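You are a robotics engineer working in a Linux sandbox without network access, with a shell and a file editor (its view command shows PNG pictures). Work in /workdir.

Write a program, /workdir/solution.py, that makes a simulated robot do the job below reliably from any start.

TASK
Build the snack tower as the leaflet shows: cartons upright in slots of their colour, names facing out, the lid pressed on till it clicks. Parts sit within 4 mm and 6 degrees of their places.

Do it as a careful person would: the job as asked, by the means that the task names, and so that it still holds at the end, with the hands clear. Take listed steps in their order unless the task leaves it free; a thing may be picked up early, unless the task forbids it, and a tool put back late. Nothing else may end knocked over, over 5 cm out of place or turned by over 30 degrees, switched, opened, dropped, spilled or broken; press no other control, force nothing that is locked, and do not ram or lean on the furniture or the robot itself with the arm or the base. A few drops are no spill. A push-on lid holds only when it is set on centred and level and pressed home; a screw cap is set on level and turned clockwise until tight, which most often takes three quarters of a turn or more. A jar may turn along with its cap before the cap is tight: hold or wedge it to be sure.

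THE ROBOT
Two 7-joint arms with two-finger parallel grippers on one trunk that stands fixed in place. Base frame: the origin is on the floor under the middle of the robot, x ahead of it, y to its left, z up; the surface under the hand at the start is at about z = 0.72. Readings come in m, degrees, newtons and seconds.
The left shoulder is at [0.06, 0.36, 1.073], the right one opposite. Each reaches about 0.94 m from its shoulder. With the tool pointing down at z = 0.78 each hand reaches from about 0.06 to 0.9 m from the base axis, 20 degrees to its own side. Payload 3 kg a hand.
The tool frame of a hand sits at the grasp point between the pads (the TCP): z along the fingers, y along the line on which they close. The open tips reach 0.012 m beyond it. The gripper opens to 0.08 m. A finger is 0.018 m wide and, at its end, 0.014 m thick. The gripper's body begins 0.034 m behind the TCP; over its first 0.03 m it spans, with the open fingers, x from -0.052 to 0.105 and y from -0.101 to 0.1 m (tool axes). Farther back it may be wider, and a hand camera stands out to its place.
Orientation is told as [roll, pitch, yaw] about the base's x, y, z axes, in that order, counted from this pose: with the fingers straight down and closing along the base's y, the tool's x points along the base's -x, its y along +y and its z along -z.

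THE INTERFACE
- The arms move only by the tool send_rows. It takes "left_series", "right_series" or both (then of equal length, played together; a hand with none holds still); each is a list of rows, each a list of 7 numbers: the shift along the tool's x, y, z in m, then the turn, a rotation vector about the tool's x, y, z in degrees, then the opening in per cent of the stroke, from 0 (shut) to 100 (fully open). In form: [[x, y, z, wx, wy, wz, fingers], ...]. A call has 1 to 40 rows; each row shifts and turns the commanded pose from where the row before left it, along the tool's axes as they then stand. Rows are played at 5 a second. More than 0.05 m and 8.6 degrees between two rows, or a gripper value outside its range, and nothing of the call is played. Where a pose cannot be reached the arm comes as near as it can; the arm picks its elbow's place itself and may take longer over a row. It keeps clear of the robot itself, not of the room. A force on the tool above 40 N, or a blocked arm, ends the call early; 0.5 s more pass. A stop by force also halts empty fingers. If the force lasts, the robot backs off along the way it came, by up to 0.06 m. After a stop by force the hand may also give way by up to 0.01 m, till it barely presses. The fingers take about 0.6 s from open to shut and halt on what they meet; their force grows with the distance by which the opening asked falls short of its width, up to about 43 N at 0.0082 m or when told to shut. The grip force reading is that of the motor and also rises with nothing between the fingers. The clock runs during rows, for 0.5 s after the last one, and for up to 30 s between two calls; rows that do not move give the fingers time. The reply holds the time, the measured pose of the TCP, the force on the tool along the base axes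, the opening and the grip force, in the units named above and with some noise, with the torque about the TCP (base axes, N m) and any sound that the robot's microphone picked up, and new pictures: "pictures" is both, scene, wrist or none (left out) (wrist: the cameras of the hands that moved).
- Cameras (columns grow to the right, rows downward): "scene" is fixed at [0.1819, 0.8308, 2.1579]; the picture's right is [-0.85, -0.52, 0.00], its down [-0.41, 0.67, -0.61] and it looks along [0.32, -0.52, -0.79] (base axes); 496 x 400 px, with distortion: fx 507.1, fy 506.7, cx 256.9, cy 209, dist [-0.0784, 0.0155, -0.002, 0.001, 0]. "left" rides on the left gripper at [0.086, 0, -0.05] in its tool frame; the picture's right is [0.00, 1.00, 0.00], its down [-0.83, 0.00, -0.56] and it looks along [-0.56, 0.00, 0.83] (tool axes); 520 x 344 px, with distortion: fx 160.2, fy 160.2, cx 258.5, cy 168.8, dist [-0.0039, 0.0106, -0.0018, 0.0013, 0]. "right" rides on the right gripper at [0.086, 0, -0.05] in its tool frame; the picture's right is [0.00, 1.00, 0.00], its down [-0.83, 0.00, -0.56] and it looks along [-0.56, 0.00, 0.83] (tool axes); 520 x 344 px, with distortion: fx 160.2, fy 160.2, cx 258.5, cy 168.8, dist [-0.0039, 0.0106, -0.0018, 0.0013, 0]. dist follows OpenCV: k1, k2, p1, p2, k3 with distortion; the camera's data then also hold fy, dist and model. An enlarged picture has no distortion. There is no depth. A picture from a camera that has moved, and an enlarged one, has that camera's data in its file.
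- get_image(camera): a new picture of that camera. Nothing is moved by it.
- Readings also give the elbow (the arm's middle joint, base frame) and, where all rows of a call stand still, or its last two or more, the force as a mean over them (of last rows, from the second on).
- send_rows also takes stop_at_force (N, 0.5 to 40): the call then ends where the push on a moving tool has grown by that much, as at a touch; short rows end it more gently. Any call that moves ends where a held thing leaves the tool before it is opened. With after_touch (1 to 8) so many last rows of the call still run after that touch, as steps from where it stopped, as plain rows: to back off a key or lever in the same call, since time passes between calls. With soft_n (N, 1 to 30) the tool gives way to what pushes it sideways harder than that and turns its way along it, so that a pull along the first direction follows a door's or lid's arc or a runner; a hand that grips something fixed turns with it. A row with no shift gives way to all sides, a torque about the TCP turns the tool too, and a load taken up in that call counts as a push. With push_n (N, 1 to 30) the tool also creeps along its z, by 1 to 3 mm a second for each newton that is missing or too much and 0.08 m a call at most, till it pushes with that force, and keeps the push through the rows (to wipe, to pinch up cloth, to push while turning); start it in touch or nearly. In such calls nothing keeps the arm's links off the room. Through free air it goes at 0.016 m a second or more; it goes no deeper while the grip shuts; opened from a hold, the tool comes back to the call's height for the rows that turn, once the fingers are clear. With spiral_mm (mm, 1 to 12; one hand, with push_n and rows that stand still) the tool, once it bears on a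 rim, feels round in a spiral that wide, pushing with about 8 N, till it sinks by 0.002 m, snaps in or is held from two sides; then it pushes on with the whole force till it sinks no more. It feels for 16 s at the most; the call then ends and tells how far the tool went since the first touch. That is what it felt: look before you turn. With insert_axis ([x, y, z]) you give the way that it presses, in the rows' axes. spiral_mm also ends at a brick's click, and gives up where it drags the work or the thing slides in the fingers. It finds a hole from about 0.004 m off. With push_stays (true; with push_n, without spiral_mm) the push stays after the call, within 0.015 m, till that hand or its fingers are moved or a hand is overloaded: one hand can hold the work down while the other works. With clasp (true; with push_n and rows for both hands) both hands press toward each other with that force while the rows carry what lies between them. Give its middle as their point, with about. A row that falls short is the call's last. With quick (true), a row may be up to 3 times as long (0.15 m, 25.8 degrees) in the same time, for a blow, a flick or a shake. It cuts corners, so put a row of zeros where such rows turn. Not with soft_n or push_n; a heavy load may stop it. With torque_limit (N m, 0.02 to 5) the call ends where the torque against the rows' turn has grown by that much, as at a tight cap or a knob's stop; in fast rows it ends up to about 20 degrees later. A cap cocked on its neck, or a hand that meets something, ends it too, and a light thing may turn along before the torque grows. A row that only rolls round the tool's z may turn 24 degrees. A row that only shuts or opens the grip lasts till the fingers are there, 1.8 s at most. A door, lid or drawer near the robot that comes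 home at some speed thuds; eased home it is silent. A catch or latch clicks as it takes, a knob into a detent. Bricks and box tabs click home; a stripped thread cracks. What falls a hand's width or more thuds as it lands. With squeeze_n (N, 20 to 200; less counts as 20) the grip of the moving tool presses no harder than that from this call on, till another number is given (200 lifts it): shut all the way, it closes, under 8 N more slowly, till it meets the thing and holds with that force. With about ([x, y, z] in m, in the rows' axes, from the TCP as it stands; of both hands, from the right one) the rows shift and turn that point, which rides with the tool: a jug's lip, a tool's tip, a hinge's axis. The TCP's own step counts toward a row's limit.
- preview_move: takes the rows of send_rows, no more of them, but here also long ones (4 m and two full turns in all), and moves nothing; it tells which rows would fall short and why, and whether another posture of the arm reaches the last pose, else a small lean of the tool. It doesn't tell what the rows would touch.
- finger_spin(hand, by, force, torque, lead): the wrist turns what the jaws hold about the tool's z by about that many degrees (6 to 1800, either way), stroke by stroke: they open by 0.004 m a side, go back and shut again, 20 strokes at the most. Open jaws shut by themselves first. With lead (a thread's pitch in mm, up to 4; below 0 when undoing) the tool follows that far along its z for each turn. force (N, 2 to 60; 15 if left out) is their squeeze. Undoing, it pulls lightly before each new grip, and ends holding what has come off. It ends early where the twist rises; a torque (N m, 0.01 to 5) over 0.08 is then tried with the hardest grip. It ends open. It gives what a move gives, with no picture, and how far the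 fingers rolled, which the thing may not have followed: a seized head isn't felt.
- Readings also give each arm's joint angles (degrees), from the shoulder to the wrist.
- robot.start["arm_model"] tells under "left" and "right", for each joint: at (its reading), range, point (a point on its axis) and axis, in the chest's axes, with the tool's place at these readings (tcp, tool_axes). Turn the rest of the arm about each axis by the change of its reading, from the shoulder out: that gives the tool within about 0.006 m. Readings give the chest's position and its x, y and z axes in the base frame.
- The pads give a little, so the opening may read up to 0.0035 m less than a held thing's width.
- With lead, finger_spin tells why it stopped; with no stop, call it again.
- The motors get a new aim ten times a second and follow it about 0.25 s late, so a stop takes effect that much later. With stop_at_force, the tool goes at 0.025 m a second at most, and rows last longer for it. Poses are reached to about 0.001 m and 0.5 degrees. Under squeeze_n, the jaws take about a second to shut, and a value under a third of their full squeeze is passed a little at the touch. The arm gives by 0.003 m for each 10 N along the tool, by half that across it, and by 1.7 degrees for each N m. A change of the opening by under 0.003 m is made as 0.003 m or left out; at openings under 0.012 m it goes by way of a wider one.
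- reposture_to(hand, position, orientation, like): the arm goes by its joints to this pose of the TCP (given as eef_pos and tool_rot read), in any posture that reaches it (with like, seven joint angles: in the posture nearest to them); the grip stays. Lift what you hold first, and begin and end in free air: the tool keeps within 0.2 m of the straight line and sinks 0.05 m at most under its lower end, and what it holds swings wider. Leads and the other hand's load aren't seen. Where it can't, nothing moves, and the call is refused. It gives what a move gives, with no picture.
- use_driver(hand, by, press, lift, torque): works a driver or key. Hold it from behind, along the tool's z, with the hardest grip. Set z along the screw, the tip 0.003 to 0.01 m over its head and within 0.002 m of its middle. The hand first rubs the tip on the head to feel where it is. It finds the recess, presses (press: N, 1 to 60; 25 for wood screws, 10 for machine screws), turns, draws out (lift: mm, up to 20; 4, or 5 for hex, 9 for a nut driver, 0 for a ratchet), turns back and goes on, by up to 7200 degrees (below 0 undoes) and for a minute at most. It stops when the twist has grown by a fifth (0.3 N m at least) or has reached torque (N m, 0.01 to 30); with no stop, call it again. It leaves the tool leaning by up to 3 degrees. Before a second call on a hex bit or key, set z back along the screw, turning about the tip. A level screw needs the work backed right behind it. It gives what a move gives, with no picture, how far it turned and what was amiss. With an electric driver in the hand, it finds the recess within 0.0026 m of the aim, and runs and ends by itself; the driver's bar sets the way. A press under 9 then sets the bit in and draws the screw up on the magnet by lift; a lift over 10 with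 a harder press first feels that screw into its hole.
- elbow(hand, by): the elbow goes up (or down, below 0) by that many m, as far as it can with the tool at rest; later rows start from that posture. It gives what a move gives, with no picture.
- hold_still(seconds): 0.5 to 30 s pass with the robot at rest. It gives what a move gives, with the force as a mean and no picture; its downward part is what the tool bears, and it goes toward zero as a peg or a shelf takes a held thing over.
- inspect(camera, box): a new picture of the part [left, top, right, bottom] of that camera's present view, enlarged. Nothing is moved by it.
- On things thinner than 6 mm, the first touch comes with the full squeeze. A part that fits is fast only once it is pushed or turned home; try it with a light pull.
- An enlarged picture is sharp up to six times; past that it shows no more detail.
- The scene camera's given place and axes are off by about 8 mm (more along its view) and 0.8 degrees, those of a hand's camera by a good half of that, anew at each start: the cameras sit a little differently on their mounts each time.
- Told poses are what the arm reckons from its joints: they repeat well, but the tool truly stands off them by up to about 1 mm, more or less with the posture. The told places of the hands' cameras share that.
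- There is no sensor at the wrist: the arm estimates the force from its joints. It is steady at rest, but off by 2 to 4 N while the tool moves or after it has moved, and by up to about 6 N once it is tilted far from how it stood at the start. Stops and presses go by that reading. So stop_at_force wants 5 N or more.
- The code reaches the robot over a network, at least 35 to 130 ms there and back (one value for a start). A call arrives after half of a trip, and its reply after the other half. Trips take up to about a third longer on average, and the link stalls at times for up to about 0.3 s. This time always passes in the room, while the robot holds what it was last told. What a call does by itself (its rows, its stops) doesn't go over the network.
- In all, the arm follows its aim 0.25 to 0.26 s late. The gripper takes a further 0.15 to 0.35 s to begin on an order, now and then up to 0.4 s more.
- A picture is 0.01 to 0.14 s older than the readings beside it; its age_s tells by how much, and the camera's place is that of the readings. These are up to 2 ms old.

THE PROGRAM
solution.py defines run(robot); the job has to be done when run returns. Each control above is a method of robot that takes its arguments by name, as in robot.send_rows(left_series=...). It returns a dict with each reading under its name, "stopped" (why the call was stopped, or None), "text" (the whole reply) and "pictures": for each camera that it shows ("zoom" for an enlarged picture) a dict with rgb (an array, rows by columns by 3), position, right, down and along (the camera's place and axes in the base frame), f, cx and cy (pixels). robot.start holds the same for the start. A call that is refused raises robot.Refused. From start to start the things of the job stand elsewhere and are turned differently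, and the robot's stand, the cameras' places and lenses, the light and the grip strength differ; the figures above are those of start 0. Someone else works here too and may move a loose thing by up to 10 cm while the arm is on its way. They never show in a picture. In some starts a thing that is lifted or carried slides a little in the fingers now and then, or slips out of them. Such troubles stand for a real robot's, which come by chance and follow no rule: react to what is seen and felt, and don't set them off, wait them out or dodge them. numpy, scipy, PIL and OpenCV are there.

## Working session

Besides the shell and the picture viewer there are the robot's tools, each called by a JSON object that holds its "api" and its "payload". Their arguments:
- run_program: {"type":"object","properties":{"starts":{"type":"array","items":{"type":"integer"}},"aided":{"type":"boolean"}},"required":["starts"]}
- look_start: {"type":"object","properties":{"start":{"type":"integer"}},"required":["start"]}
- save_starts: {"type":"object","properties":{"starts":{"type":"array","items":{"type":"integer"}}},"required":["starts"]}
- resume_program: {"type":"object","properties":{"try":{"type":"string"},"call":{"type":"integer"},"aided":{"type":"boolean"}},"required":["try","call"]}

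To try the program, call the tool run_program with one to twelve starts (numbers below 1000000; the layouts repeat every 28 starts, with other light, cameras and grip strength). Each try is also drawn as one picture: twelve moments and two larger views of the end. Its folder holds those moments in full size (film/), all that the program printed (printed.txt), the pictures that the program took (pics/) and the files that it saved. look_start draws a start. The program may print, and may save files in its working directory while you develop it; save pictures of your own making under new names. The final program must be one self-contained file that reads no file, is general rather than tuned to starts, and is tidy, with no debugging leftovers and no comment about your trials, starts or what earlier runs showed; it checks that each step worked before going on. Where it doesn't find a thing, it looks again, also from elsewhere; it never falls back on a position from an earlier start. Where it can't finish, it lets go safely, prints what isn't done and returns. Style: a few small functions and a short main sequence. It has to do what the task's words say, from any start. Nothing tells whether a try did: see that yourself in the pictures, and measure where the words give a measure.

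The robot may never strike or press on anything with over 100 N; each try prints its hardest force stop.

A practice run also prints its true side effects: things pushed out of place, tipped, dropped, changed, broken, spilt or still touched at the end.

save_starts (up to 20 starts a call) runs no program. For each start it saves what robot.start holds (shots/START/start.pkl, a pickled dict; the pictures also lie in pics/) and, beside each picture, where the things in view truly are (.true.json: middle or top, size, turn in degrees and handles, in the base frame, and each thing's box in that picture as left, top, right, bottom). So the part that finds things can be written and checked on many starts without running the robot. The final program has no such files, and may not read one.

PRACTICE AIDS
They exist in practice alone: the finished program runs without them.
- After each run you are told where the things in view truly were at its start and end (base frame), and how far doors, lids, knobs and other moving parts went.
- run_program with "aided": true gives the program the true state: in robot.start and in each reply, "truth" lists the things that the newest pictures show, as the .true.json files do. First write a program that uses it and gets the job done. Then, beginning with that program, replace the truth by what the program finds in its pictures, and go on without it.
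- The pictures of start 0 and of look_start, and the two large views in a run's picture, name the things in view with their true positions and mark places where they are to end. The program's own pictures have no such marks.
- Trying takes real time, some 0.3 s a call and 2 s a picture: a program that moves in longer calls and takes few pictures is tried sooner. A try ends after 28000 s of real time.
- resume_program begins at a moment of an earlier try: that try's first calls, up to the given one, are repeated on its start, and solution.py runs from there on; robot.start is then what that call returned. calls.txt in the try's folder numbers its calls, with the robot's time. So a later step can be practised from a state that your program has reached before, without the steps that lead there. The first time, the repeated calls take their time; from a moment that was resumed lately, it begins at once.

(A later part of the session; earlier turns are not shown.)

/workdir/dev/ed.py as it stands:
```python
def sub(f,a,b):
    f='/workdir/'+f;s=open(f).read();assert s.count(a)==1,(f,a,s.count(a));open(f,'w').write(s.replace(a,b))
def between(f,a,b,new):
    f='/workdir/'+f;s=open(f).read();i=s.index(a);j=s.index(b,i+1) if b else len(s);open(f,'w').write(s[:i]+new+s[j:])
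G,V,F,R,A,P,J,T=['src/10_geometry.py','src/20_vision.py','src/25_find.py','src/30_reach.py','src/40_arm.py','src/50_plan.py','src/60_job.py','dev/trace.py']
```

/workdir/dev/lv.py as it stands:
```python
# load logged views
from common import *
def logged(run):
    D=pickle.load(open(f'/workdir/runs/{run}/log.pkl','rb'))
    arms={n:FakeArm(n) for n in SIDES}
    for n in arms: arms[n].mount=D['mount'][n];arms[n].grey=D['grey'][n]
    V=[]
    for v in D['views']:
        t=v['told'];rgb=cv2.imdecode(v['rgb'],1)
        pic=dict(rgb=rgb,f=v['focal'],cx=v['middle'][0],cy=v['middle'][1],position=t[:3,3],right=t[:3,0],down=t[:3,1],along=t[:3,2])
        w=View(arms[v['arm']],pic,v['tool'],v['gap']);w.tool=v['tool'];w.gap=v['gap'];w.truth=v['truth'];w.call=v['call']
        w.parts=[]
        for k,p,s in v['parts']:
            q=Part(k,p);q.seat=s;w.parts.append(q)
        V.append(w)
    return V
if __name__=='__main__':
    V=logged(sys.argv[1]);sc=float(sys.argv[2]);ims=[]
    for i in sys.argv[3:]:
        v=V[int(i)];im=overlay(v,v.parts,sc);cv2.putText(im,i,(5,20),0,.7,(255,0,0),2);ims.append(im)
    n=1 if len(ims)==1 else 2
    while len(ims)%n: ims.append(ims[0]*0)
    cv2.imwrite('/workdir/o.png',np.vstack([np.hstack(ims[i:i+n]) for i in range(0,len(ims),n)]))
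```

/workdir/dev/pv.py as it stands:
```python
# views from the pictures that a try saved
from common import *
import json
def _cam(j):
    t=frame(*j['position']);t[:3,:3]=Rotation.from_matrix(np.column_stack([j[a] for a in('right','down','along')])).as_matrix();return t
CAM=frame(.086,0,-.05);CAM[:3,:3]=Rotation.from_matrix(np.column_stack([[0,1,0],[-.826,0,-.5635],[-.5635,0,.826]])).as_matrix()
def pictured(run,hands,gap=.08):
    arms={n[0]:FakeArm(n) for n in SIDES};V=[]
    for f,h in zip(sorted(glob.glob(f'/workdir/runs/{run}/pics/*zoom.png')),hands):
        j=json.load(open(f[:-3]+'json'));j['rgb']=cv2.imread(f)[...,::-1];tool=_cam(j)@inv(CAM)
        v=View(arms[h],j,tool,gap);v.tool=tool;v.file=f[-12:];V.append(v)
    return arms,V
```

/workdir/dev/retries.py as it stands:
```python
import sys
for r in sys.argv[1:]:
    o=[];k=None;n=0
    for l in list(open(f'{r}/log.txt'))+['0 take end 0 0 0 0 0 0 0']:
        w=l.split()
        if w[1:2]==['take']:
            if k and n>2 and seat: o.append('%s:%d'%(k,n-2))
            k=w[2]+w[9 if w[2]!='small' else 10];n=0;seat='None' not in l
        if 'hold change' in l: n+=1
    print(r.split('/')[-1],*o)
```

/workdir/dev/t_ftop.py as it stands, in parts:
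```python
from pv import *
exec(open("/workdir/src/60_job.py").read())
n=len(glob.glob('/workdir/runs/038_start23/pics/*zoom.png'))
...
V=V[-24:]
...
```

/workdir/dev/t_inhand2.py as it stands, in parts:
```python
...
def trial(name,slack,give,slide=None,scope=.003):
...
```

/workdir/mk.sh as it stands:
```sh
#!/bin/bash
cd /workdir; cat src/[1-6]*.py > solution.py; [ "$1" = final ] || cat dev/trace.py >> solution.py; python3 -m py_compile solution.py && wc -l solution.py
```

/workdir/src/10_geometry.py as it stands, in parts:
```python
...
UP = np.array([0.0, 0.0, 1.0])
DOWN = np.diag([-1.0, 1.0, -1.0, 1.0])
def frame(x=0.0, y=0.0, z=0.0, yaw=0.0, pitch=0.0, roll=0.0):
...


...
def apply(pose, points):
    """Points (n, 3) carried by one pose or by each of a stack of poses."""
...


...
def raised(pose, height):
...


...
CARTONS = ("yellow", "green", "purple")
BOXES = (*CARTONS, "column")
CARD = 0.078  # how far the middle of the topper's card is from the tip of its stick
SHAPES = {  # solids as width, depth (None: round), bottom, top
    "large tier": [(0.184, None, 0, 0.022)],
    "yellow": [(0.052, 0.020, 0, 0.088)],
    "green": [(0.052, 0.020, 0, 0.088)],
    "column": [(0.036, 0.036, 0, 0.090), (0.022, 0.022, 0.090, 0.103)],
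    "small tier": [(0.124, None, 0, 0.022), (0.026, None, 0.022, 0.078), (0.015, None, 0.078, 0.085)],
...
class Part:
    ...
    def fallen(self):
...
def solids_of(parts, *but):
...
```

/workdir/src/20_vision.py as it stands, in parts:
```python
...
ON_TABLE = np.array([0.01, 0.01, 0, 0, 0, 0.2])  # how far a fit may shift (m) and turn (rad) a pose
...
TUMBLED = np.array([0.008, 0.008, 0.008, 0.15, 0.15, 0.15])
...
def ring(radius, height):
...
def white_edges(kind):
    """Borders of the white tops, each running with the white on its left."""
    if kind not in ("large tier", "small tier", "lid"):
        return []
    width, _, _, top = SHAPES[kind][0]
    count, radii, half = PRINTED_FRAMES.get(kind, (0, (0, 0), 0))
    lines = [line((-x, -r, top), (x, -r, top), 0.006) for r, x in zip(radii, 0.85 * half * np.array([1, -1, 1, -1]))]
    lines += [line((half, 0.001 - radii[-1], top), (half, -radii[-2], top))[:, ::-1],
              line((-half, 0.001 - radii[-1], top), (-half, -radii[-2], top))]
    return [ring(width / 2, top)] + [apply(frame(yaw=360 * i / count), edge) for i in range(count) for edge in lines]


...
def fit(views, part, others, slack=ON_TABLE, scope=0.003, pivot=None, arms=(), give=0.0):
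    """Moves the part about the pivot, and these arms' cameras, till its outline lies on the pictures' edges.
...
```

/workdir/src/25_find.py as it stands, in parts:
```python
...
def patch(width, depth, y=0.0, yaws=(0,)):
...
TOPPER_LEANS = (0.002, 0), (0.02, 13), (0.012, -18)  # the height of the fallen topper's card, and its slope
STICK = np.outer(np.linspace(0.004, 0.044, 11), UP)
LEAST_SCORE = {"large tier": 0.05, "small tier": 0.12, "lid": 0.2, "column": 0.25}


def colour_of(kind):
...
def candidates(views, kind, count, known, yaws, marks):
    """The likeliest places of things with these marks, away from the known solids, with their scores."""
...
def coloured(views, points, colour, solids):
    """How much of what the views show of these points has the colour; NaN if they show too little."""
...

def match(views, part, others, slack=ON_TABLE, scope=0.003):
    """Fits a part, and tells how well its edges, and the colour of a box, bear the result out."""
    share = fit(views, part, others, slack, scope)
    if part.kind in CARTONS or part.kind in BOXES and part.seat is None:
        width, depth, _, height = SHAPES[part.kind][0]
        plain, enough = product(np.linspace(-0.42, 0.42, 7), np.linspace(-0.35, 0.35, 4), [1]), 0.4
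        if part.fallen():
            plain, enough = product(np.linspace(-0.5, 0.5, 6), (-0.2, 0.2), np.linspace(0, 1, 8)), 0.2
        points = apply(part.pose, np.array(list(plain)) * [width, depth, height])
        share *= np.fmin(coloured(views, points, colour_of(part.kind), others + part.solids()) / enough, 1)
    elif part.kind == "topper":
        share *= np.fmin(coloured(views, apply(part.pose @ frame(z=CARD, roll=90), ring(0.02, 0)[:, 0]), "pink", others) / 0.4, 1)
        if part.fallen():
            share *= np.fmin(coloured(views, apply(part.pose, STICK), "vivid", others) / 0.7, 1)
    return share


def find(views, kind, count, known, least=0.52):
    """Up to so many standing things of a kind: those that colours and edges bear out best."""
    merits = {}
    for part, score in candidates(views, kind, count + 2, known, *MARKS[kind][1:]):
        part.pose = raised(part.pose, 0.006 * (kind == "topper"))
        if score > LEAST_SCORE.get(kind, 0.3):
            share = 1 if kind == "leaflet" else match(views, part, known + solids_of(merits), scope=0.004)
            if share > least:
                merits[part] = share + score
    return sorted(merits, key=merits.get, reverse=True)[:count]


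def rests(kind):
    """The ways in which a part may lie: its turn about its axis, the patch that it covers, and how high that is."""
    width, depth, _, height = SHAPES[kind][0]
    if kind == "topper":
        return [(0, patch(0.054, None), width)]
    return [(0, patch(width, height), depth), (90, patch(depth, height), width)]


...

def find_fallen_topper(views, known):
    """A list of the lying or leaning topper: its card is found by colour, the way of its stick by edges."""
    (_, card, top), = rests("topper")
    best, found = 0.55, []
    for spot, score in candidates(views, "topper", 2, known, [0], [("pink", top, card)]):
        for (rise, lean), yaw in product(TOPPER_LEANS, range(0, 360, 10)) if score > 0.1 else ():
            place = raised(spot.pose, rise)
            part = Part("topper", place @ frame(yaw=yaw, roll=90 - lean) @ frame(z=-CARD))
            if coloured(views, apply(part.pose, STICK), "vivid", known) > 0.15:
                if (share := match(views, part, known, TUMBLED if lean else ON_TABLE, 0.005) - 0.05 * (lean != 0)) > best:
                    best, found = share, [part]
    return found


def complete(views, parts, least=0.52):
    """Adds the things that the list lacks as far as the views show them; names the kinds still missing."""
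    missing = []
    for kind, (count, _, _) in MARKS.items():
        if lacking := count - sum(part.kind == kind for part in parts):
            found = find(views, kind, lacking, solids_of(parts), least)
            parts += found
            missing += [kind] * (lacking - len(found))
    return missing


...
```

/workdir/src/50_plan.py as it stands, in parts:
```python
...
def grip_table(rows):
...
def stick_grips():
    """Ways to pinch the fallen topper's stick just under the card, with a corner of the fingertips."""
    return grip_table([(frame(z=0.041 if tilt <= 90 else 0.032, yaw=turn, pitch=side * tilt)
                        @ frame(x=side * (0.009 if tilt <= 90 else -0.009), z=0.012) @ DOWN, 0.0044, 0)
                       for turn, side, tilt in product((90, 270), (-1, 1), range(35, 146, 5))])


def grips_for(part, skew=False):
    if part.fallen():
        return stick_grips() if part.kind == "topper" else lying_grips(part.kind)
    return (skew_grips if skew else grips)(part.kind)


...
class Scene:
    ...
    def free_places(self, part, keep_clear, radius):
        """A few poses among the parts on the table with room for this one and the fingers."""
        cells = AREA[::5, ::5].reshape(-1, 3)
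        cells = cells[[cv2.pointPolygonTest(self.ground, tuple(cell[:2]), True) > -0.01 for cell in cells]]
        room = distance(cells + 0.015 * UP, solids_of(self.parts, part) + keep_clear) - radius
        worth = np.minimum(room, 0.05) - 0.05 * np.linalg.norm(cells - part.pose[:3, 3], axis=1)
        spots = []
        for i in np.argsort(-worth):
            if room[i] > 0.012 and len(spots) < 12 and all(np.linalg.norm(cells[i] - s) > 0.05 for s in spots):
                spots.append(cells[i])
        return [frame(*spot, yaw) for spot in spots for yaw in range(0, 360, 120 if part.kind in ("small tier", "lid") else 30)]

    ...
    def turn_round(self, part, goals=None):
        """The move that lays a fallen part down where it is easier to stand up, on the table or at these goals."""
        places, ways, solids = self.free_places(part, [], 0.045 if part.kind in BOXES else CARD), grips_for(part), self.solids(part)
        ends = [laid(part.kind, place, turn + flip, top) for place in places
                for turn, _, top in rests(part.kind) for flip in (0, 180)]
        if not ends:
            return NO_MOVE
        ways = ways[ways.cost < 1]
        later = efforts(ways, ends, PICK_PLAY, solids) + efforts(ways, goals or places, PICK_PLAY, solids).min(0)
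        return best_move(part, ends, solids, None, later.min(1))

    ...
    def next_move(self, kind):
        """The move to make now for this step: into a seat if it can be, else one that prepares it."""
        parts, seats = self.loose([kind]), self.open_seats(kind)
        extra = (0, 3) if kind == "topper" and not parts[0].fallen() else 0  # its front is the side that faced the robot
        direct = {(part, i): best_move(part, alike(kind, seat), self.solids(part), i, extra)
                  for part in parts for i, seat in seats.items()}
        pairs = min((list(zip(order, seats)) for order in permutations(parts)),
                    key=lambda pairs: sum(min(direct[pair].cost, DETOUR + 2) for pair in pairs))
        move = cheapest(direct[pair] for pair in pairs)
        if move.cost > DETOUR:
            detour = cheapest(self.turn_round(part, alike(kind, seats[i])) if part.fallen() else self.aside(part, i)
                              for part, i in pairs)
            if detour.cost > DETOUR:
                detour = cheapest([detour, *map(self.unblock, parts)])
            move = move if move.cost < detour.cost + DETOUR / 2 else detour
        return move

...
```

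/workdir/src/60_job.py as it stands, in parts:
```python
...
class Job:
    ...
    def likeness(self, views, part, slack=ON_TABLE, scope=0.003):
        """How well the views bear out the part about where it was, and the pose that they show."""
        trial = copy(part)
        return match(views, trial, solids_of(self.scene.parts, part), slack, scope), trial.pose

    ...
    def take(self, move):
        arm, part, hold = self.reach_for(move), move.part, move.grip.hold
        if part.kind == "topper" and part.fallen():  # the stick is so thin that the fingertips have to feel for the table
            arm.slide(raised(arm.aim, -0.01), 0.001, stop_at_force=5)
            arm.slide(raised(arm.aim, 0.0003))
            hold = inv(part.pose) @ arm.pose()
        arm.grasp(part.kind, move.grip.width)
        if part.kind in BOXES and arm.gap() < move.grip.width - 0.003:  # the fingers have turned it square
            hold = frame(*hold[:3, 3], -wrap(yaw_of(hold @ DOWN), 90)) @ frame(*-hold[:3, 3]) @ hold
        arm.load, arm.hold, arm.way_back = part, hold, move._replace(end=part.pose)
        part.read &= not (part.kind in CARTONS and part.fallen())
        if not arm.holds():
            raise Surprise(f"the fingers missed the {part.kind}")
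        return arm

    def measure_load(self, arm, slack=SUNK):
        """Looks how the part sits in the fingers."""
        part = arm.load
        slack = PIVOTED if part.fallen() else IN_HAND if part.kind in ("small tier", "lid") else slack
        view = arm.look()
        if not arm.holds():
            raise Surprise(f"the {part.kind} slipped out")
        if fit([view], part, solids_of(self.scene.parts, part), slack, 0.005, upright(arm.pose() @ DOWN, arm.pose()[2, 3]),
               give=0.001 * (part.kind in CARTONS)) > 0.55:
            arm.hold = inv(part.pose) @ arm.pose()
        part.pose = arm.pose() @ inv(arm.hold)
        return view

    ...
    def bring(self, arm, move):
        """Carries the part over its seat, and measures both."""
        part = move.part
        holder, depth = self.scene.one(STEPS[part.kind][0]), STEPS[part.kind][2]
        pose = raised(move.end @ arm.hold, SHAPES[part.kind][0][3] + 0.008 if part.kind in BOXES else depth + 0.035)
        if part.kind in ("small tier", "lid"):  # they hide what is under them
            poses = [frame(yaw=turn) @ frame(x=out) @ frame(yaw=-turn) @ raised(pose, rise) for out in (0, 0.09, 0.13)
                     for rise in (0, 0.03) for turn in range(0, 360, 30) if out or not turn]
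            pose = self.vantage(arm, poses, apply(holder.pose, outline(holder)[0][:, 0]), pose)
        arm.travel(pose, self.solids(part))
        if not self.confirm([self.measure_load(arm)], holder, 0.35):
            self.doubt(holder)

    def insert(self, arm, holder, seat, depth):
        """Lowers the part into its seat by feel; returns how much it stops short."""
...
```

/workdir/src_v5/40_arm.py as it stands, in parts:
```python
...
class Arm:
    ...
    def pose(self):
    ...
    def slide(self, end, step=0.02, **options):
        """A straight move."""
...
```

{"api": "resume_program", "payload": {"try": "037_start42", "call": 376, "aided": true}}

```text
start 42: the program ran to its end; ended at 1818 s after 486 calls; force stops 0; side effects: none; picture: runs/043_start42/film.png
truly, at the start (base frame, m): large round tier middle [0.754, -0.105, 0.731], turned -91.0 degrees; yellow wafer carton middle [0.605, -0.158, 0.764], turned -82.0 degrees; green cracker carton middle [0.567, 0.109, 0.764], turned -106.0 degrees; yellow wafer carton middle [0.574, -0.019, 0.764], turned 42.0 degrees; green cracker carton middle [0.545, -0.111, 0.764], turned 78.0 degrees; yellow wafer carton middle [0.884, 0.071, 0.764], turned 32.0 degrees; green cracker carton middle [0.615, 0.165, 0.764], turned -6.0 degrees; gold square column middle [0.786, 0.088, 0.771], turned 121.0 degrees; small round tier middle [0.793, -0.385, 0.762], turned 105.0 degrees; purple sweet carton middle [0.522, -0.251, 0.755], turned -22.0 degrees; purple sweet carton middle [0.674, -0.386, 0.755], turned 93.0 degrees; purple sweet carton middle [0.545, -0.182, 0.755], turned 176.0 degrees; purple sweet carton middle [0.575, -0.439, 0.755], turned 54.0 degrees; pink thank-you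 topper middle [0.626, -0.395, 0.78], turned -90.0 degrees; round lid with gold knob middle [0.625, -0.27, 0.738], turned -90.0 degrees; banknote on a skewer middle [0.602, -0.55, 0.849], turned -90.0 degrees
truly, at the end (base frame, m): large round tier middle [0.754, -0.106, 0.731], turned -91.0 degrees; yellow wafer carton middle [0.698, -0.105, 0.77], turned -91.0 degrees; green cracker carton middle [0.729, -0.162, 0.77], turned -32.0 degrees; yellow wafer carton middle [0.797, -0.05, 0.77], turned 149.0 degrees; green cracker carton middle [0.731, -0.048, 0.77], turned -151.0 degrees; yellow wafer carton middle [0.794, -0.163, 0.77], turned 29.0 degrees; green cracker carton middle [0.827, -0.107, 0.77], turned 89.0 degrees; gold square column middle [0.763, -0.106, 0.777], turned 88.0 degrees; small round tier middle [0.763, -0.106, 0.858], turned -2.0 degrees; purple sweet carton middle [0.761, -0.145, 0.857], turned -2.0 degrees; purple sweet carton middle [0.764, -0.067, 0.857], turned 178.0 degrees; purple sweet carton middle [0.723, -0.104, 0.857], turned -92.0 degrees; purple sweet carton middle [0.802, -0.107, 0.857], turned 87.0 degrees; pink thank-you topper middle [0.764, -0.106, 0.96], turned -92.0 degrees; round lid with gold knob middle [0.763, -0.106, 0.912], turned -139.0 degrees; banknote on a skewer middle [0.542, -0.595, 0.849], turned -90.0 degrees
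truly, parts that move: light switch rocker turns from -7 (shut) to 7 (open) degrees: 7 at the start, 7 to 7 on the way, 7 at the end
lies [([0.7, -0.396, 0.722], -97.0, 92)] (0.6460 -0.3916 0.7220 y85.5 t90.0) ERR [0.4 0.2 0. ] yaw -177 tilt 92/90
 -> [([0.764, -0.106, 0.96], -92.0, 2)] moves 2
lies [([0.694, -0.37, 0.722], -176.0, 92)] (0.6860 -0.3146 0.7220 y9.4 t90.0) ERR [1.  1.7 0. ] yaw -175 tilt 92/90
 -> [([0.764, -0.106, 0.96], -93.0, 2)] moves 2
lies [([0.689, -0.392, 0.737], -88.0, 107)] (0.6374 -0.3941 0.7534 y88.0 t72.5) ERR [ 0.3 -1.2 -0. ] yaw 176 tilt 107/108
 -> [([0.763, -0.105, 0.96], -92.0, 2)] moves 2
lies [([0.693, -0.367, 0.722], -50.0, 92)] (0.6535 -0.4021 0.7220 y131.3 t90.0) ERR [1.5 0.9 0. ] yaw -179 tilt 92/90
 -> [([0.764, -0.107, 0.96], -93.0, 2)] moves 2
lies [([0.733, -0.298, 0.722], -147.0, 92)] (0.7013 -0.2520 0.7220 y37.2 t90.0) ERR [1.3 2.6 0. ] yaw -176 tilt 92/90
 -> [([0.764, -0.106, 0.96], -93.0, 2)] moves 2
lies [([0.648, -0.447, 0.738], -158.0, 109)] (0.6308 -0.4043 0.7558 y21.4 t69.7) ERR [ 1.9 -4.7 -1.1] yaw 179 tilt 109/110
 -> [([0.764, -0.106, 0.96], -92.0, 2)] moves 2
real 656s cpu 108s views 120
```

```bash
cd /workdir; python3 dev/retries.py runs/042_* runs/043_*; cat runs/042_start44/log.txt runs/043_start42/log.txt | grep -E "take topper.* w4|RAISED|fit put_in|!call|hold change" | sed 's/stopped in row \([0-9]*\) ([a-z ]*): the force on the tool changed.*heard/ROW\1 heard/' | grep -vE "hold change \[-?0\.. -?0\.. -?0\.. " | cut -c1-150 | head -120
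```

```text
042_start44
043_start42
 599.4 take topper cost 5.4 side -1 tilt 70 w4 (0.5957 -0.2435 0.7220 y78.0 t90.0) -> None (0.4883 -0.0925 0.7222 y60.0 t90.0) call 35
 639.9     !call 44 right stopped: ROW6 heard: None F [-0.5, -0.3, 0.7] [0.6312, -0.2499, 0.7344] gap 0.0157
 645.2     hold change [-0.8 1.9 -0.8 | 1.1 0.1 -1.0] ERR [ 0.  -1.1  0.6] yaw 179 tilt 91/92
 648.7     !call 50 right stopped: ROW8 heard: None F [0.6, -1.0, 1.8] [0.5212, -0.1101, 0.7347] gap 0.0031
 653.2 take topper cost 2.7 side -1 tilt 40 w4 (0.4876 -0.0908 0.7222 y60.0 t89.9) -> 0 (0.7056 0.0299 0.9055 y90.1 t0.0) call 54
 668.9     !call 62 right stopped: ROW6 heard: None F [-0.5, -2.7, 1.9] [0.5301, -0.113, 0.7347] gap 0.0151
 678.7     hold change [1.4 1.1 -1.0 | 1.1 -0.5 0.2] ERR [ 0.   1.3 -1.5] yaw -180 tilt 2/1
 696.6     fit put_in topper 0.71 [-0.4 -0.2 0.4 | 0.1 0.2 1.4] ERR [-1.6  0.1  0.4] yaw 2 tilt 2/0
 713.9     !call 91 right stopped: None heard: thud F [0.3, -0.9, 1.3] [0.6066, -0.166, 1.017] gap 0.0204
 753.5 take topper cost 5.1 side -1 tilt 65 w4 (0.6132 -0.1701 0.7220 y109.1 t90.0) -> None (0.4883 -0.0925 0.7222 y60.0 t90.0) call 112
 792.5     !call 123 right stopped: ROW6 heard: None F [1.0, -0.7, 1.6] [0.6484, -0.1554, 0.7349] gap 0.0162
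 797.9     hold change [-0.1 -1.0 2.0 | -2.0 0.1 -0.0] ERR [ 2.9 -1.1  0.4] yaw -180 tilt 92/88
 805.6 take topper cost 2.7 side -1 tilt 40 w4 (0.4876 -0.0921 0.7222 y60.2 t89.9) -> 0 (0.7055 0.0299 0.9055 y90.1 t0.0) call 133
 819.0     !call 143 right stopped: ROW6 heard: None F [-0.5, -1.9, 1.7] [0.5249, -0.1135, 0.7349] gap 0.0151
 826.8     hold change [1.0 1.0 0.9 | 0.6 -0.6 0.1] ERR [-0.5  1.3  1.1] yaw -180 tilt 3/1
 834.0     !call 152 right stopped: ROW12 heard: None F [-0.2, 0.1, 3.5] [0.6943, 0.0293, 0.9492] gap 0.0031
 844.3     fit put_in topper 0.67 [-0.1 -0.2 0.3 | 0.2 0.4 0.5] ERR [-0.5  0.6  0.3] yaw 1 tilt 2/0
 904.0 take topper cost 4.5 side 1 tilt 125 w4 (0.5865 -0.2454 0.7545 y76.4 t72.7) -> None (0.4675 0.0983 0.7222 y150.0 t90.0) call 192
 943.8     hold change [1.4 0.9 -0.4 | 0.5 -0.8 -0.0] ERR [-0.5 -2.2  4.6] yaw 180 tilt 96/91
 946.9     !call 206 left stopped: ROW7 heard: None F [0.8, 0.0, 2.1] [0.4862, 0.1306, 0.7348] gap 0.0034
 951.5 take topper cost 2.7 side 1 tilt 35 w4 (0.4677 0.0994 0.7222 y150.2 t89.3) -> 0 (0.7055 0.0300 0.9055 y90.1 t0.0) call 210
 968.9     !call 220 left stopped: ROW5 heard: None F [0.6, 0.2, 0.5] [0.4919, 0.1413, 0.7351] gap 0.0154
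 976.9     hold change [-2.2 2.4 0.5 | 2.2 1.1 -0.2] ERR [-1.1 -1.7  0.9] yaw 180 tilt 3/2
 984.4     !call 229 left stopped: ROW12 heard: None F [1.1, -0.7, 0.3] [0.6937, 0.0298, 0.952] gap 0.0031
 994.5     fit put_in topper 0.72 [-0.3 -0.5 0.5 | 0.1 -0.4 -0.3] ERR [-1.6 -1.   0.5] yaw 2 tilt 2/0
1066.9 take topper cost 2.7 side -1 tilt 40 w4 (0.6019 -0.2494 0.7220 y128.0 t90.0) -> 0 (0.7055 0.0299 0.9055 y90.1 t0.0) call 274
1102.9     !call 283 right stopped: ROW6 heard: None F [0.0, -1.5, 0.0] [0.6373, -0.2206, 0.7348] gap 0.0151
1110.7     hold change [-1.4 2.1 -0.6 | 2.2 1.1 -0.1] ERR [ 0.5  0.1 -0.3] yaw 180 tilt 3/3
1113.6     hold change [0.3 0.0 1.6 | 0.0 0.0 0.2] ERR [0.5 0.5 1.9] yaw -179 tilt 1/0
1118.2     !call 292 right stopped: None heard: None F [0.0, -0.4, 6.5] [0.6933, 0.0299, 0.95] gap 0.0031
1128.9     fit put_in topper 0.72 [-0.5 -0.7 0.5 | 0.6 -0.3 2.1] ERR [-1.4 -0.2  0.5] yaw 2 tilt 2/1
1147.9     !call 312 right stopped: None heard: thud F [0.7, -0.5, 0.1] [0.6372, -0.1059, 1.0356] gap 0.0204
1190.5 take topper cost 5.7 side 1 tilt 130 w4 (0.6437 -0.1089 0.7220 y105.5 t90.0) -> None (0.4675 0.0983 0.7222 y150.0 t90.0) call 335
1224.7 RAISED Surprise the topper is not where it was
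1266.8 take topper cost 5.7 side 1 tilt 130 w4 (0.6438 -0.1087 0.7220 y105.3 t89.8) -> None (0.4675 0.0983 0.7222 y150.0 t90.0) call 365
1300.5     !call 379 left stopped: ROW6 heard: None F [1.6, -0.8, 1.7] [0.6738, -0.1008, 0.7349] gap 0.0154
1312.5     !call 385 left stopped: ROW8 heard: None F [1.5, 0.6, 1.0] [0.4842, 0.1258, 0.7352] gap 0.0039
1316.9 take topper cost 2.8 side 1 tilt 40 w4 (0.4670 0.0979 0.7222 y149.4 t89.4) -> 0 (0.7055 0.0300 0.9055 y90.1 t0.0) call 389
1334.9     !call 399 left stopped: ROW6 heard: None F [1.3, -1.1, 1.3] [0.4899, 0.1374, 0.7346] gap 0.016
1342.9     hold change [1.2 1.8 1.0 | 1.2 -0.5 0.1] ERR [-2.   0.5  0.8] yaw 180 tilt 3/2
1361.4     fit put_in topper 0.70 [-0.5 0.4 0.3 | 0.2 0.8 1.8] ERR [-1.8 -0.8  0.3] yaw 2 tilt 2/1
1430.3 take topper cost 3.7 side -1 tilt 55 w4 (0.5896 -0.2387 0.7533 y84.5 t73.3) -> None (0.4975 -0.0833 0.7222 y30.0 t90.0) call 451
1467.5     !call 460 right stopped: ROW11 heard: None F [1.1, -2.0, 0.8] [0.6329, -0.2367, 0.7485] gap 0.0154
1475.5     hold change [1.2 -1.8 2.3 | -2.4 -0.1 0.1] ERR [ 1.5 -0.8  1.3] yaw 180 tilt 89/88
1478.7     !call 468 right stopped: ROW8 heard: None F [-0.7, -1.4, 3.1] [0.5169, -0.119, 0.7353] gap 0.0034
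1483.3 take topper cost 2.6 side -1 tilt 40 w4 (0.4974 -0.0839 0.7222 y30.6 t89.8) -> 0 (0.7056 0.0300 0.9055 y90.1 t0.0) call 472
1495.9     !call 482 right stopped: ROW6 heard: None F [0.7, -2.6, 2.6] [0.5195, -0.1216, 0.7349] gap 0.0154
1503.9     hold change [1.6 2.2 0.2 | 2.0 -0.9 0.1] ERR [-1.5  1.8  1. ] yaw -180 tilt 5/2
1511.2     !call 491 right stopped: None heard: None F [-0.7, -0.3, 6.2] [0.694, 0.0288, 0.9499] gap 0.0031
1522.4     fit put_in topper 0.69 [-0.4 -0.3 0.4 | 0.4 0.0 1.7] ERR [-1.   0.6  0.4] yaw 2 tilt 1/0
 817.5 take topper cost 4.7 side -1 tilt 55 w4 (0.6460 -0.3916 0.7220 y85.5 t90.0) -> None (0.5300 0.0750 0.7222 y90.0 t90.0) call 30
 850.6     !call 39 right stopped: ROW7 heard: None F [-0.3, 1.6, 0.5] [0.6852, -0.3935, 0.7353] gap 0.0156
 859.8     hold change [-0.4 -1.8 0.6 | -1.9 0.2 -0.0] ERR [-0.2  0.2 -0.3] yaw -180 tilt 90/88
 863.5     !call 45 right stopped: ROW8 heard: None F [0.9, 1.4, 1.5] [0.5698, 0.0754, 0.7354] gap 0.0032
 868.1 take topper cost 2.4 side 1 tilt 40 w4 (0.5290 0.0743 0.7222 y91.1 t90.0) -> 0 (0.7626 -0.1048 0.9055 y88.8 t0.0) call 49
 893.7     !call 60 left stopped: ROW6 heard: None F [-4.4, -0.4, 1.5] [0.5743, 0.0753, 0.7341] gap 0.0163
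 901.3     hold change [0.3 2.9 0.2 | 2.6 -0.1 0.0] ERR [-2.9 -0.6  0.1] yaw -169 tilt 8/3
 908.4     !call 69 left stopped: ROW9 heard: None F [-1.1, -0.5, 1.1] [0.7513, -0.1055, 0.9621] gap 0.0036
 923.0     fit put_in topper 0.72 [-0.3 0.4 -0.1 | -0.6 0.4 -0.7] ERR [-1.4  0.5 -0.1] yaw -1 tilt 2/1
 950.6     !call 93 right stopped: None heard: thud F [-0.7, -1.0, 2.1] [0.6549, -0.3151, 1.0158] gap 0.0204
 986.9 take topper cost 4.9 side -1 tilt 65 w4 (0.6860 -0.3146 0.7220 y9.4 t90.0) -> None (0.5333 0.0025 0.7222 y120.0 t90.0) call 110
1031.4     !call 125 right stopped: ROW5 heard: None F [-0.9, -1.6, 4.1] [0.6935, -0.3529, 0.7351] gap 0.0155
1042.7     hold change [-0.0 -0.3 2.2 | -1.1 -0.3 -0.0] ERR [0.9 0.4 1. ] yaw -180 tilt 91/89
1046.2     !call 133 right stopped: ROW8 heard: None F [-1.6, 0.7, 0.8] [0.5649, 0.0212, 0.7351] gap 0.0032
1051.1 take topper cost 2.4 side 1 tilt 40 w4 (0.5338 0.0028 0.7222 y120.5 t89.7) -> 0 (0.7626 -0.1049 0.9055 y88.8 t0.0) call 137
1076.0     !call 148 left stopped: ROW6 heard: None F [-4.2, 1.0, 1.4] [0.5721, 0.0262, 0.7341] gap 0.0153
1083.9     hold change [1.4 2.3 0.4 | 2.1 -1.0 0.1] ERR [-1.3  0.  -0.5] yaw -178 tilt 3/2
1102.2     fit put_in topper 0.69 [-0.6 1.2 -0.4 | -0.3 0.3 0.2] ERR [-1.2  0.4 -0.4] yaw 1 tilt 2/0
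1172.7 take topper cost 3.5 side -1 tilt 65 w4 (0.6374 -0.3941 0.7534 y88.0 t72.5) -> None (0.5333 0.0025 0.7222 y120.0 t90.0) call 200
1218.6     hold change [-1.3 1.6 2.2 | 1.3 -0.3 -0.1] ERR [ 0.4 -0.5  0.3] yaw 180 tilt 90/91
1221.7     !call 215 right stopped: ROW6 heard: None F [-1.9, 2.7, 0.8] [0.5664, 0.0222, 0.7348] gap 0.0036
1226.7 take topper cost 2.4 side 1 tilt 40 w4 (0.5332 0.0034 0.7222 y119.8 t89.7) -> 0 (0.7627 -0.1048 0.9055 y88.8 t0.0) call 219
1251.6     !call 230 left stopped: ROW6 heard: None F [-5.2, 2.0, 2.6] [0.5725, 0.0246, 0.7341] gap 0.0151
1259.5     hold change [0.4 1.6 0.5 | 1.4 -0.8 -0.0] ERR [-0.8  0.2  0.3] yaw -180 tilt 2/2
1267.2     !call 239 left stopped: None heard: None F [-2.7, 1.4, 6.7] [0.75, -0.1062, 0.949] gap 0.0032
1278.0     fit put_in topper 0.67 [-0.6 0.7 -0.2 | -0.1 -0.5 0.9] ERR [-0.9  0.2 -0.2] yaw 1 tilt 2/0
1348.3 take topper cost 4.7 side -1 tilt 55 w4 (0.6535 -0.4021 0.7220 y131.3 t90.0) -> None (0.5300 0.0750 0.7222 y90.0 t90.0) call 280
1386.9     !call 289 right stopped: ROW5 heard: None F [-1.3, 1.5, 0.1] [0.6837, -0.375, 0.7349] gap 0.0158
1396.2     hold change [-1.2 -2.4 0.6 | -2.5 0.1 -0.2] ERR [ 0.4 -0.4  0.4] yaw 180 tilt 92/88
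1404.5 take topper cost 2.3 side 1 tilt 40 w4 (0.5298 0.0741 0.7222 y91.5 t89.8) -> 0 (0.7626 -0.1049 0.9055 y88.7 t0.0) call 299
1430.4     !call 310 left stopped: ROW7 heard: None F [-3.3, -0.6, -0.5] [0.574, 0.0745, 0.7341] gap 0.0153
1438.1     hold change [-0.3 1.6 0.5 | 1.4 -0.2 -0.1] ERR [-0.9  0.2  0.1] yaw -180 tilt 2/2
1457.2     fit put_in topper 0.74 [-0.4 0.5 -0.3 | -0.3 1.0 -0.5] ERR [-2.   0.7 -0.3] yaw 0 tilt 2/1
1482.2     !call 338 right stopped: None heard: thud F [-0.4, -1.4, 1.6] [0.6853, -0.2546, 1.0364] gap 0.0204
1485.8     !call 339 right stopped: None heard: thud F [2.2, -0.8, 0.3] [0.5196, -0.2801, 1.0406] gap 0.0792
1520.2 take topper cost 4.7 side -1 tilt 55 w4 (0.7013 -0.2520 0.7220 y37.2 t90.0) -> None (0.5300 0.0750 0.7222 y90.0 t90.0) call 357
1558.2     !call 368 right stopped: ROW7 heard: None F [-1.0, -2.2, 0.9] [0.7256, -0.2855, 0.7353] gap 0.016
1567.6     hold change [-0.8 -1.1 -0.0 | -1.0 0.3 -0.1] ERR [-0.  -0.6  0.3] yaw 178 tilt 93/89
1575.7 take topper cost 2.4 side 1 tilt 40 w4 (0.5300 0.0753 0.7222 y91.1 t90.0) -> 0 (0.7626 -0.1048 0.9055 y88.8 t0.0) call 378
1600.4     !call 389 left stopped: ROW7 heard: None F [-3.7, -0.7, 1.4] [0.5751, 0.0754, 0.7341] gap 0.0153
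1608.1     hold change [0.6 1.6 0.4 | 1.6 -1.3 -0.0] ERR [-2.5  0.3  0.6] yaw -179 tilt 7/2
1626.0     fit put_in topper 0.66 [-0.6 0.6 -0.3 | -0.3 0.7 -0.7] ERR [-1.9  0.2 -0.3] yaw 0 tilt 2/1
1691.4 take topper cost 4.8 side -1 tilt 135 w4 (0.6308 -0.4043 0.7558 y21.4 t69.7) -> None (0.5675 0.0367 0.7222 y-30.0 t90.0) call 437
1739.1     !call 446 right stopped: ROW12 heard: None F [-1.6, 1.1, 1.9] [0.6432, -0.433, 0.7511] gap 0.0158
1751.4     !call 452 right stopped: ROW8 heard: None F [0.0, 2.3, 0.4] [0.5521, 0.0087, 0.735] gap 0.0036
1756.1 take topper cost 2.5 side 1 tilt 40 w4 (0.5690 0.0373 0.7222 y-30.7 t89.7) -> 0 (0.7625 -0.1047 0.9055 y88.8 t0.0) call 456
1782.4     !call 467 left stopped: ROW7 heard: None F [-3.9, 1.0, 1.7] [0.5484, 0.0006, 0.7343] gap 0.0155
1791.1     hold change [0.2 1.6 0.5 | 1.3 -0.3 -0.0] ERR [-0.8 -0.3 -0. ] yaw 180 tilt 2/2
1809.8     fit put_in topper 0.68 [-0.9 0.9 -0.3 | -0.4 0.3 1.2] ERR [-1.9  0.6 -0.3] yaw 1 tilt 2/0
```

```bash
cd /workdir && cat > /tmp/e.py <<'EOF'
import sys; sys.path.insert(0,'dev')
from ed import *
sub(J,"            arm.slide(raised(arm.aim, 0.0003))\n","")
EOF
python3 /tmp/e.py; cd dev && cat > t_pink.py <<'EOF'
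from lv import *
R={'survey':[],'pick':[],'seat':[],'absent':[]}
for r in sorted(glob.glob('/workdir/runs/03[0-7]_*/log.txt')):
    run=r.split('/')[-2];L=open(r).read()
    if 'fit put_in topper' not in L: continue
    V=logged(run);T=lambda v:[p for p in v.parts if p.kind=='topper'][0]
    def c(W,p,parts): return coloured(W,apply(p.pose@frame(z=CARD,roll=90),ring(.02,0)[:,0]),'pink',solids_of([q for q in parts if q.kind!='topper']))
    first=[v for v in V if v.parts][-1];f0=[v for v in V if v.parts][8]
    lines=L.split('\n');i=max(k for k,l in enumerate(lines) if ' take topper' in l);n=[int(l.split()[2]) for l in lines[i:] if ' view ' in l]
    R['survey'].append(c(V[:8],T(f0),f0.parts));R['pick'].append(c([V[n[0]],V[n[1]]],T(V[n[2]-1]),V[n[0]].parts));R['seat'].append(c(V[-2:],T(V[-1]),V[-1].parts))
    lid=[k for k,l in enumerate(lines) if 'fit put_in lid' in l][-1];m=int([l for l in lines[:lid] if ' view ' in l][-1].split()[2])
    R['absent'].append(c([V[m]],T(V[-1]),V[-1].parts))
for k in R: print(k,len(R[k]),np.sort(R[k]).round(2)[:10],np.sort(R[k]).round(2)[-3:])
EOF
OMP_NUM_THREADS=1 python3 t_pink.py
```

```text
survey 24 [0.95 0.97 0.97 0.98 0.98 0.99 0.99 0.99 0.99 0.99] [1. 1. 1.]
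pick 24 [0.47 0.48 0.49 0.49 0.5  0.5  0.5  0.5  0.5  0.5 ] [1. 1. 1.]
seat 24 [0.47 0.47 0.48 0.48 0.48 0.49 0.5  0.5  0.5  0.5 ] [0.99 1.   1.  ]
absent 24 [0. 0. 0. 0. 0. 0. 0. 0. 0. 0.] [0. 0. 0.]
```

```bash
cd /workdir/dev && sed -i 's/^R={/COLOURS["pink"]=((float(sys.argv[2]),0.26,float(sys.argv[1])),(355,1,9))\nR={/' t_pink.py && (OMP_NUM_THREADS=1 python3 t_pink.py 0.3 320 > /tmp/a & OMP_NUM_THREADS=1 python3 t_pink.py 0.45 320 >/tmp/b; wait; cat /tmp/a /tmp/b); cat t_survey.py; grep -n "pink" ../src/*.py
```

```text
survey 24 [0.95 0.97 0.97 0.98 0.98 0.99 0.99 0.99 0.99 0.99] [1. 1. 1.]
pick 24 [0.47 0.48 0.49 0.49 0.5  0.5  0.5  0.5  0.5  0.5 ] [1. 1. 1.]
seat 24 [0.47 0.47 0.48 0.48 0.49 0.5  0.5  0.5  0.5  0.5 ] [0.99 1.   1.  ]
absent 24 [0. 0. 0. 0. 0. 0. 0. 0. 0. 0.] [0. 0. 0.]
survey 24 [0.95 0.97 0.97 0.98 0.98 0.99 0.99 0.99 0.99 0.99] [1. 1. 1.]
pick 24 [0.47 0.48 0.49 0.49 0.5  0.5  0.5  0.5  0.5  0.5 ] [1. 1. 1.]
seat 24 [0.47 0.47 0.48 0.48 0.49 0.5  0.5  0.5  0.5  0.5 ] [0.99 1.   1.  ]
absent 24 [0. 0. 0. 0. 0. 0. 0. 0. 0. 0.] [0. 0. 0.]
from lv import *
from pv import pictured
SURE=.68
def test(r,W,truth):
    arms=list({id(v.arm):v.arm for v in W}.values())
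    for a in arms: a.mount=np.eye(4)
    for i,(tier,s) in enumerate(candidates(W,'large tier',5,[],*MARKS['large tier'][1:])):
        if fit(W,tier,[],scope=.008,arms=arms)>.5: break
        for a in arms: a.mount=np.eye(4)
    parts=[tier];m1=complete(W,parts,SURE);m=m1 and complete(W,parts);o=[]
    for p in parts[1:]:
        if p.kind in STEPS and truth:
            d=min([np.linalg.norm(t.pose[:2,3]-p.pose[:2,3]) for t in truth if t.kind==p.kind]+[1])
            if d>.004: o.append('OFF %s %.3f'%(p.kind,d))
    sh=[(match(W,copy(p),solids_of(parts,p)),p.kind) for p in parts if p.kind!='leaflet']
    d={p.kind:p for p in parts}
    print(r,i,'lenient',m1,'missing',m,*o,'worst %.2f %s'%min(sh),'leaf-rack',(d['leaflet'].pose-d['rack'].pose)[:2,3].round(2) if 'rack' in d and 'leaflet' in d else '',flush=True)
for r in sys.argv[1:]:
    if glob.glob(f'/workdir/runs/{r}/log.pkl'):
        V=logged(r);test(r,V[:8],true_parts(V[5].truth) if V[5].truth else None)
    else:
        arms,V=pictured(r,'llllrrrr');arms['l'].grey=table_grey(V[:4]);arms['r'].grey=table_grey(V[4:8]);test(r,V,None)
../src/20_vision.py:70:    "purple": ((245, 0.17, 0.25), (295, 1, 9)), "pink": ((320, 0.26, 0.6), (355, 1, 9)),
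../src/25_find.py:24:    "topper": (1, range(-180, 0, 6), [("pink", 0.084, patch(0.056, 0.007))]),
../src/25_find.py:95:        share *= np.fmin(coloured(views, apply(part.pose @ frame(z=CARD, roll=90), ring(0.02, 0)[:, 0]), "pink", others) / 0.4, 1)
../src/25_find.py:146:    for spot, score in candidates(views, "topper", 2, known, [0], [("pink", top, card)]):
```

```bash
cd /workdir && cat > /tmp/e.py <<'EOF'
import sys; sys.path.insert(0,'dev')
from ed import *
between(F,'def match(','def find(','''def match(views, part, others, slack=ON_TABLE, scope=0.003):
    """Fits a part, and tells how well its edges, and the colours of a box or the topper, bear the result out."""
    share, spots = fit(views, part, others, slack, scope), []
    if part.kind in CARTONS or part.kind in BOXES and part.seat is None:
        width, depth, _, height = SHAPES[part.kind][0]
        plain, enough = product(np.linspace(-0.42, 0.42, 7), np.linspace(-0.35, 0.35, 4), [1]), 0.4
        if part.fallen():
            plain, enough = product(np.linspace(-0.5, 0.5, 6), (-0.2, 0.2), np.linspace(0, 1, 8)), 0.2
        spots = [(np.array(list(plain)) * [width, depth, height], colour_of(part.kind), enough)]
        others = others + part.solids()
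    elif part.kind == "topper":
        spots = [(apply(frame(z=CARD, roll=90), ring(0.02, 0)[:, 0]), "pink", 0.3)] + [(STICK, "vivid", 0.7)] * int(part.fallen())
    for points, colour, enough in spots:
        share *= np.fmin(coloured(views, apply(part.pose, points), colour, others) / enough, 1)
    return share


''')
sub(F,'''        spots = [(apply(frame(z=CARD, roll=90), ring(0.02, 0)[:, 0]), "pink", 0.3)] + [(STICK, "vivid", 0.7)] * int(part.fallen())
''','''        spots = [(CARD_FACE, "pink", 0.3), (STICK, "vivid", 0.7)] if part.fallen() else [(CARD_FACE, "pink", 0.3)]
''')
sub(F,'''STICK = np.outer(np.linspace(0.004, 0.044, 11), UP)
''','''STICK = np.outer(np.linspace(0.004, 0.044, 11), UP)
CARD_FACE = apply(frame(z=CARD, roll=90), ring(0.02, 0)[:, 0])
''')
between(F,'def find_fallen_topper(','def complete(','''def find_fallen_topper(views, known):
    """A list of the lying or leaning topper: its card is found by colour, the way of its stick by edges."""
    best, found = 0.55, []
    spots = [spot.pose for spot, score in candidates(views, "topper", 2, known, [0], [("pink", 0.004, patch(0.054, None))])
             if score > 0.1]
    for spot, (rise, lean), yaw in product(spots, TOPPER_LEANS, range(0, 360, 10)):
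        part = Part("topper", spot @ frame(z=rise, yaw=yaw, roll=90 - lean) @ frame(z=-CARD))
        if coloured(views, apply(part.pose, STICK), "vivid", known) > 0.15:
            if (share := match(views, part, known, TUMBLED if lean else ON_TABLE, 0.005) - 0.05 * (lean != 0)) > best:
                best, found = share, [part]
    return found


''')
sub(F,'''    if kind == "topper":
        return [(0, patch(0.054, None), width)]
''','''    if kind == "topper":
        return [(0, patch(width, height), width)]
''')
sub(P,'''        places, ways, solids = self.free_places(part, [], 0.045 if part.kind in BOXES else CARD), grips_for(part), self.solids(part)
''','''        places = self.free_places(part, [], 0.045 if part.kind in BOXES else CARD)
        ways, solids = grips_for(part), self.solids(part)
''')
sub(P,'''        return [frame(*spot, yaw) for spot in spots for yaw in range(0, 360, 120 if part.kind in ("small tier", "lid") else 30)]''',
'''        return [frame(*spot, yaw) for spot in spots for yaw in range(0, 360, 120 if part.kind in ROUND else 30)]''')
sub(G,'''CARD = 0.078''','''ROUND = ("small tier", "lid")
CARD = 0.078''')
sub(J,'IN_HAND if part.kind in ("small tier", "lid") else','IN_HAND if part.kind in ROUND else')
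sub(J,'if part.kind in ("small tier", "lid"):  # they','if part.kind in ROUND:  # they')
sub(V,'if kind not in ("large tier", "small tier", "lid"):','if kind not in ("large tier", *ROUND):')
sub(J,"        trial = copy(part)\n        return match(views, trial, solids_of(self.scene.parts, part), slack, scope), trial.pose","        twin = copy(part)\n        return match(views, twin, solids_of(self.scene.parts, part), slack, scope), twin.pose")
between(P,'''    return grip_table([(frame(z=0.041''','''

def grips_for''','''    leans = [*product([0.041], [0.009], range(35, 91, 5)), *product([0.032], [-0.009], range(95, 146, 5))]
    return grip_table([(frame(z=along, yaw=turn, pitch=side * tilt) @ frame(x=side * corner, z=0.012) @ DOWN, 0.0044, 0)
                       for turn, side, (along, corner, tilt) in product((90, 270), (-1, 1), leans)])
''')
sub(P,'''        extra = (0, 3) if kind == "topper" and not parts[0].fallen() else 0  # its front is the side that faced the robot''',
'''        extra = (0, 3) if kind == "topper" and not parts[0].fallen() else 0  # best keep its front toward the robot''')
EOF
python3 /tmp/e.py && ./mk.sh final && awk 'length>128{print FILENAME": "FNR}' src/*.py; cd dev; R=($(ls ../runs | grep -E "^03[3-8]_")); n=${#R[@]}; OMP_NUM_THREADS=1 python3 t_survey.py ${R[@]:0:n/2} > /tmp/a 2>&1 & OMP_NUM_THREADS=1 python3 t_survey.py ${R[@]:n/2} > /tmp/b 2>&1; wait; cat /tmp/a /tmp/b | cut -c1-110; OMP_NUM_THREADS=1 python3 t_ftop.py | tail -3
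```

```text
1474 solution.py
src/60_job.py: 126
033_start84 0 lenient [] missing [] worst 0.84 small tier leaf-rack [0.23 0.35]
033_start85 0 lenient [] missing [] worst 0.85 small tier leaf-rack [0.24 0.37]
033_start86 0 lenient [] missing [] worst 0.83 yellow leaf-rack [0.22 0.35]
033_start87 0 lenient ['small tier', 'lid', 'yellow', 'yellow', 'column', 'purple'] missing ['lid'] OFF yellow
033_start88 0 lenient [] missing [] worst 0.85 topper leaf-rack [0.22 0.36]
033_start89 0 lenient [] missing [] worst 0.82 topper leaf-rack [0.23 0.32]
033_start90 0 lenient [] missing [] worst 0.80 small tier leaf-rack [0.24 0.45]
033_start91 0 lenient [] missing [] worst 0.78 small tier leaf-rack [0.22 0.4 ]
033_start92 0 lenient [] missing [] worst 0.75 small tier leaf-rack [0.23 0.38]
033_start93 0 lenient [] missing [] worst 0.84 small tier leaf-rack [0.23 0.37]
033_start94 0 lenient [] missing [] worst 0.85 small tier leaf-rack [0.23 0.43]
033_start95 0 lenient [] missing [] worst 0.85 large tier leaf-rack [0.22 0.29]
034_start115 0 lenient [] missing [] worst 0.83 small tier leaf-rack [0.24 0.36]
034_start84 0 lenient [] missing [] worst 0.85 small tier leaf-rack [0.23 0.35]
034_start87 0 lenient ['small tier', 'lid', 'yellow', 'yellow', 'column', 'purple'] missing ['lid'] OFF yellow
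034_start88 0 lenient [] missing [] worst 0.86 topper leaf-rack [0.22 0.36]
035_start14 0 lenient [] missing [] worst 0.80 small tier leaf-rack [0.24 0.34]
035_start15 0 lenient [] missing [] worst 0.83 small tier leaf-rack [0.21 0.39]
035_start16 0 lenient [] missing [] worst 0.83 topper leaf-rack [0.24 0.38]
035_start17 0 lenient [] missing [] worst 0.77 topper leaf-rack [0.23 0.28]
035_start18 0 lenient [] missing [] worst 0.83 topper leaf-rack [0.22 0.3 ]
035_start19 0 lenient [] missing [] worst 0.83 topper leaf-rack [0.22 0.38]
035_start20 0 lenient [] missing [] worst 0.84 topper leaf-rack [0.22 0.24]
036_start14 0 lenient ['rack'] missing [] worst 0.80 small tier leaf-rack [0.24 0.34]
036_start15 0 lenient [] missing [] worst 0.82 small tier leaf-rack [0.21 0.39]
036_start19 0 lenient [] missing [] worst 0.83 topper leaf-rack [0.22 0.38]
037_start42 0 lenient [] missing [] worst 0.82 topper leaf-rack [0.23 0.35]
037_start43 0 lenient [] missing [] worst 0.84 small tier leaf-rack [0.21 0.4 ]
037_start44 0 lenient [] missing [] worst 0.83 topper leaf-rack [0.24 0.38]
037_start45 0 lenient [] missing [] worst 0.79 small tier leaf-rack [0.23 0.28]
037_start47 0 lenient [] missing [] worst 0.77 small tier leaf-rack [0.22 0.38]
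037_start48 0 lenient [] missing [] worst 0.82 topper leaf-rack [0.22 0.25]
038_start21 0 lenient ['rack'] missing [] worst 0.64 rack leaf-rack [0.23 0.37]
038_start22 0 lenient [] missing [] worst 0.84 topper leaf-rack [0.22 0.46]
038_start23 0 lenient [] missing [] worst 0.83 topper leaf-rack [0.23 0.35]
038_start24 0 lenient [] missing [] worst 0.81 column leaf-rack [0.24 0.35]
038_start25 0 lenient [] missing [] worst 0.77 topper leaf-rack [0.2  0.44]
038_start26 0 lenient [] missing [] worst 0.85 small tier leaf-rack [0.24 0.36]
038_start27 1 lenient ['small tier', 'lid', 'yellow', 'yellow', 'column', 'green', 'purple', 'purple', 'purple
13.177551507949829 [(array([[ 0.6268, -0.2027,  0.722 ]]), array([-0.14,  0.99,  0.  ]), np.float64(0.9205298013245033))]
14.633790493011475 [(array([[ 0.6274, -0.2053,  0.722 ]]), array([-0.12,  0.99,  0.  ]), np.float64(0.9117647058823529))]
9.956807613372803 [(array([[ 0.6268, -0.2022,  0.722 ]]), array([-0.14,  0.99,  0.  ]), np.float64(0.8918367346938776))]
```

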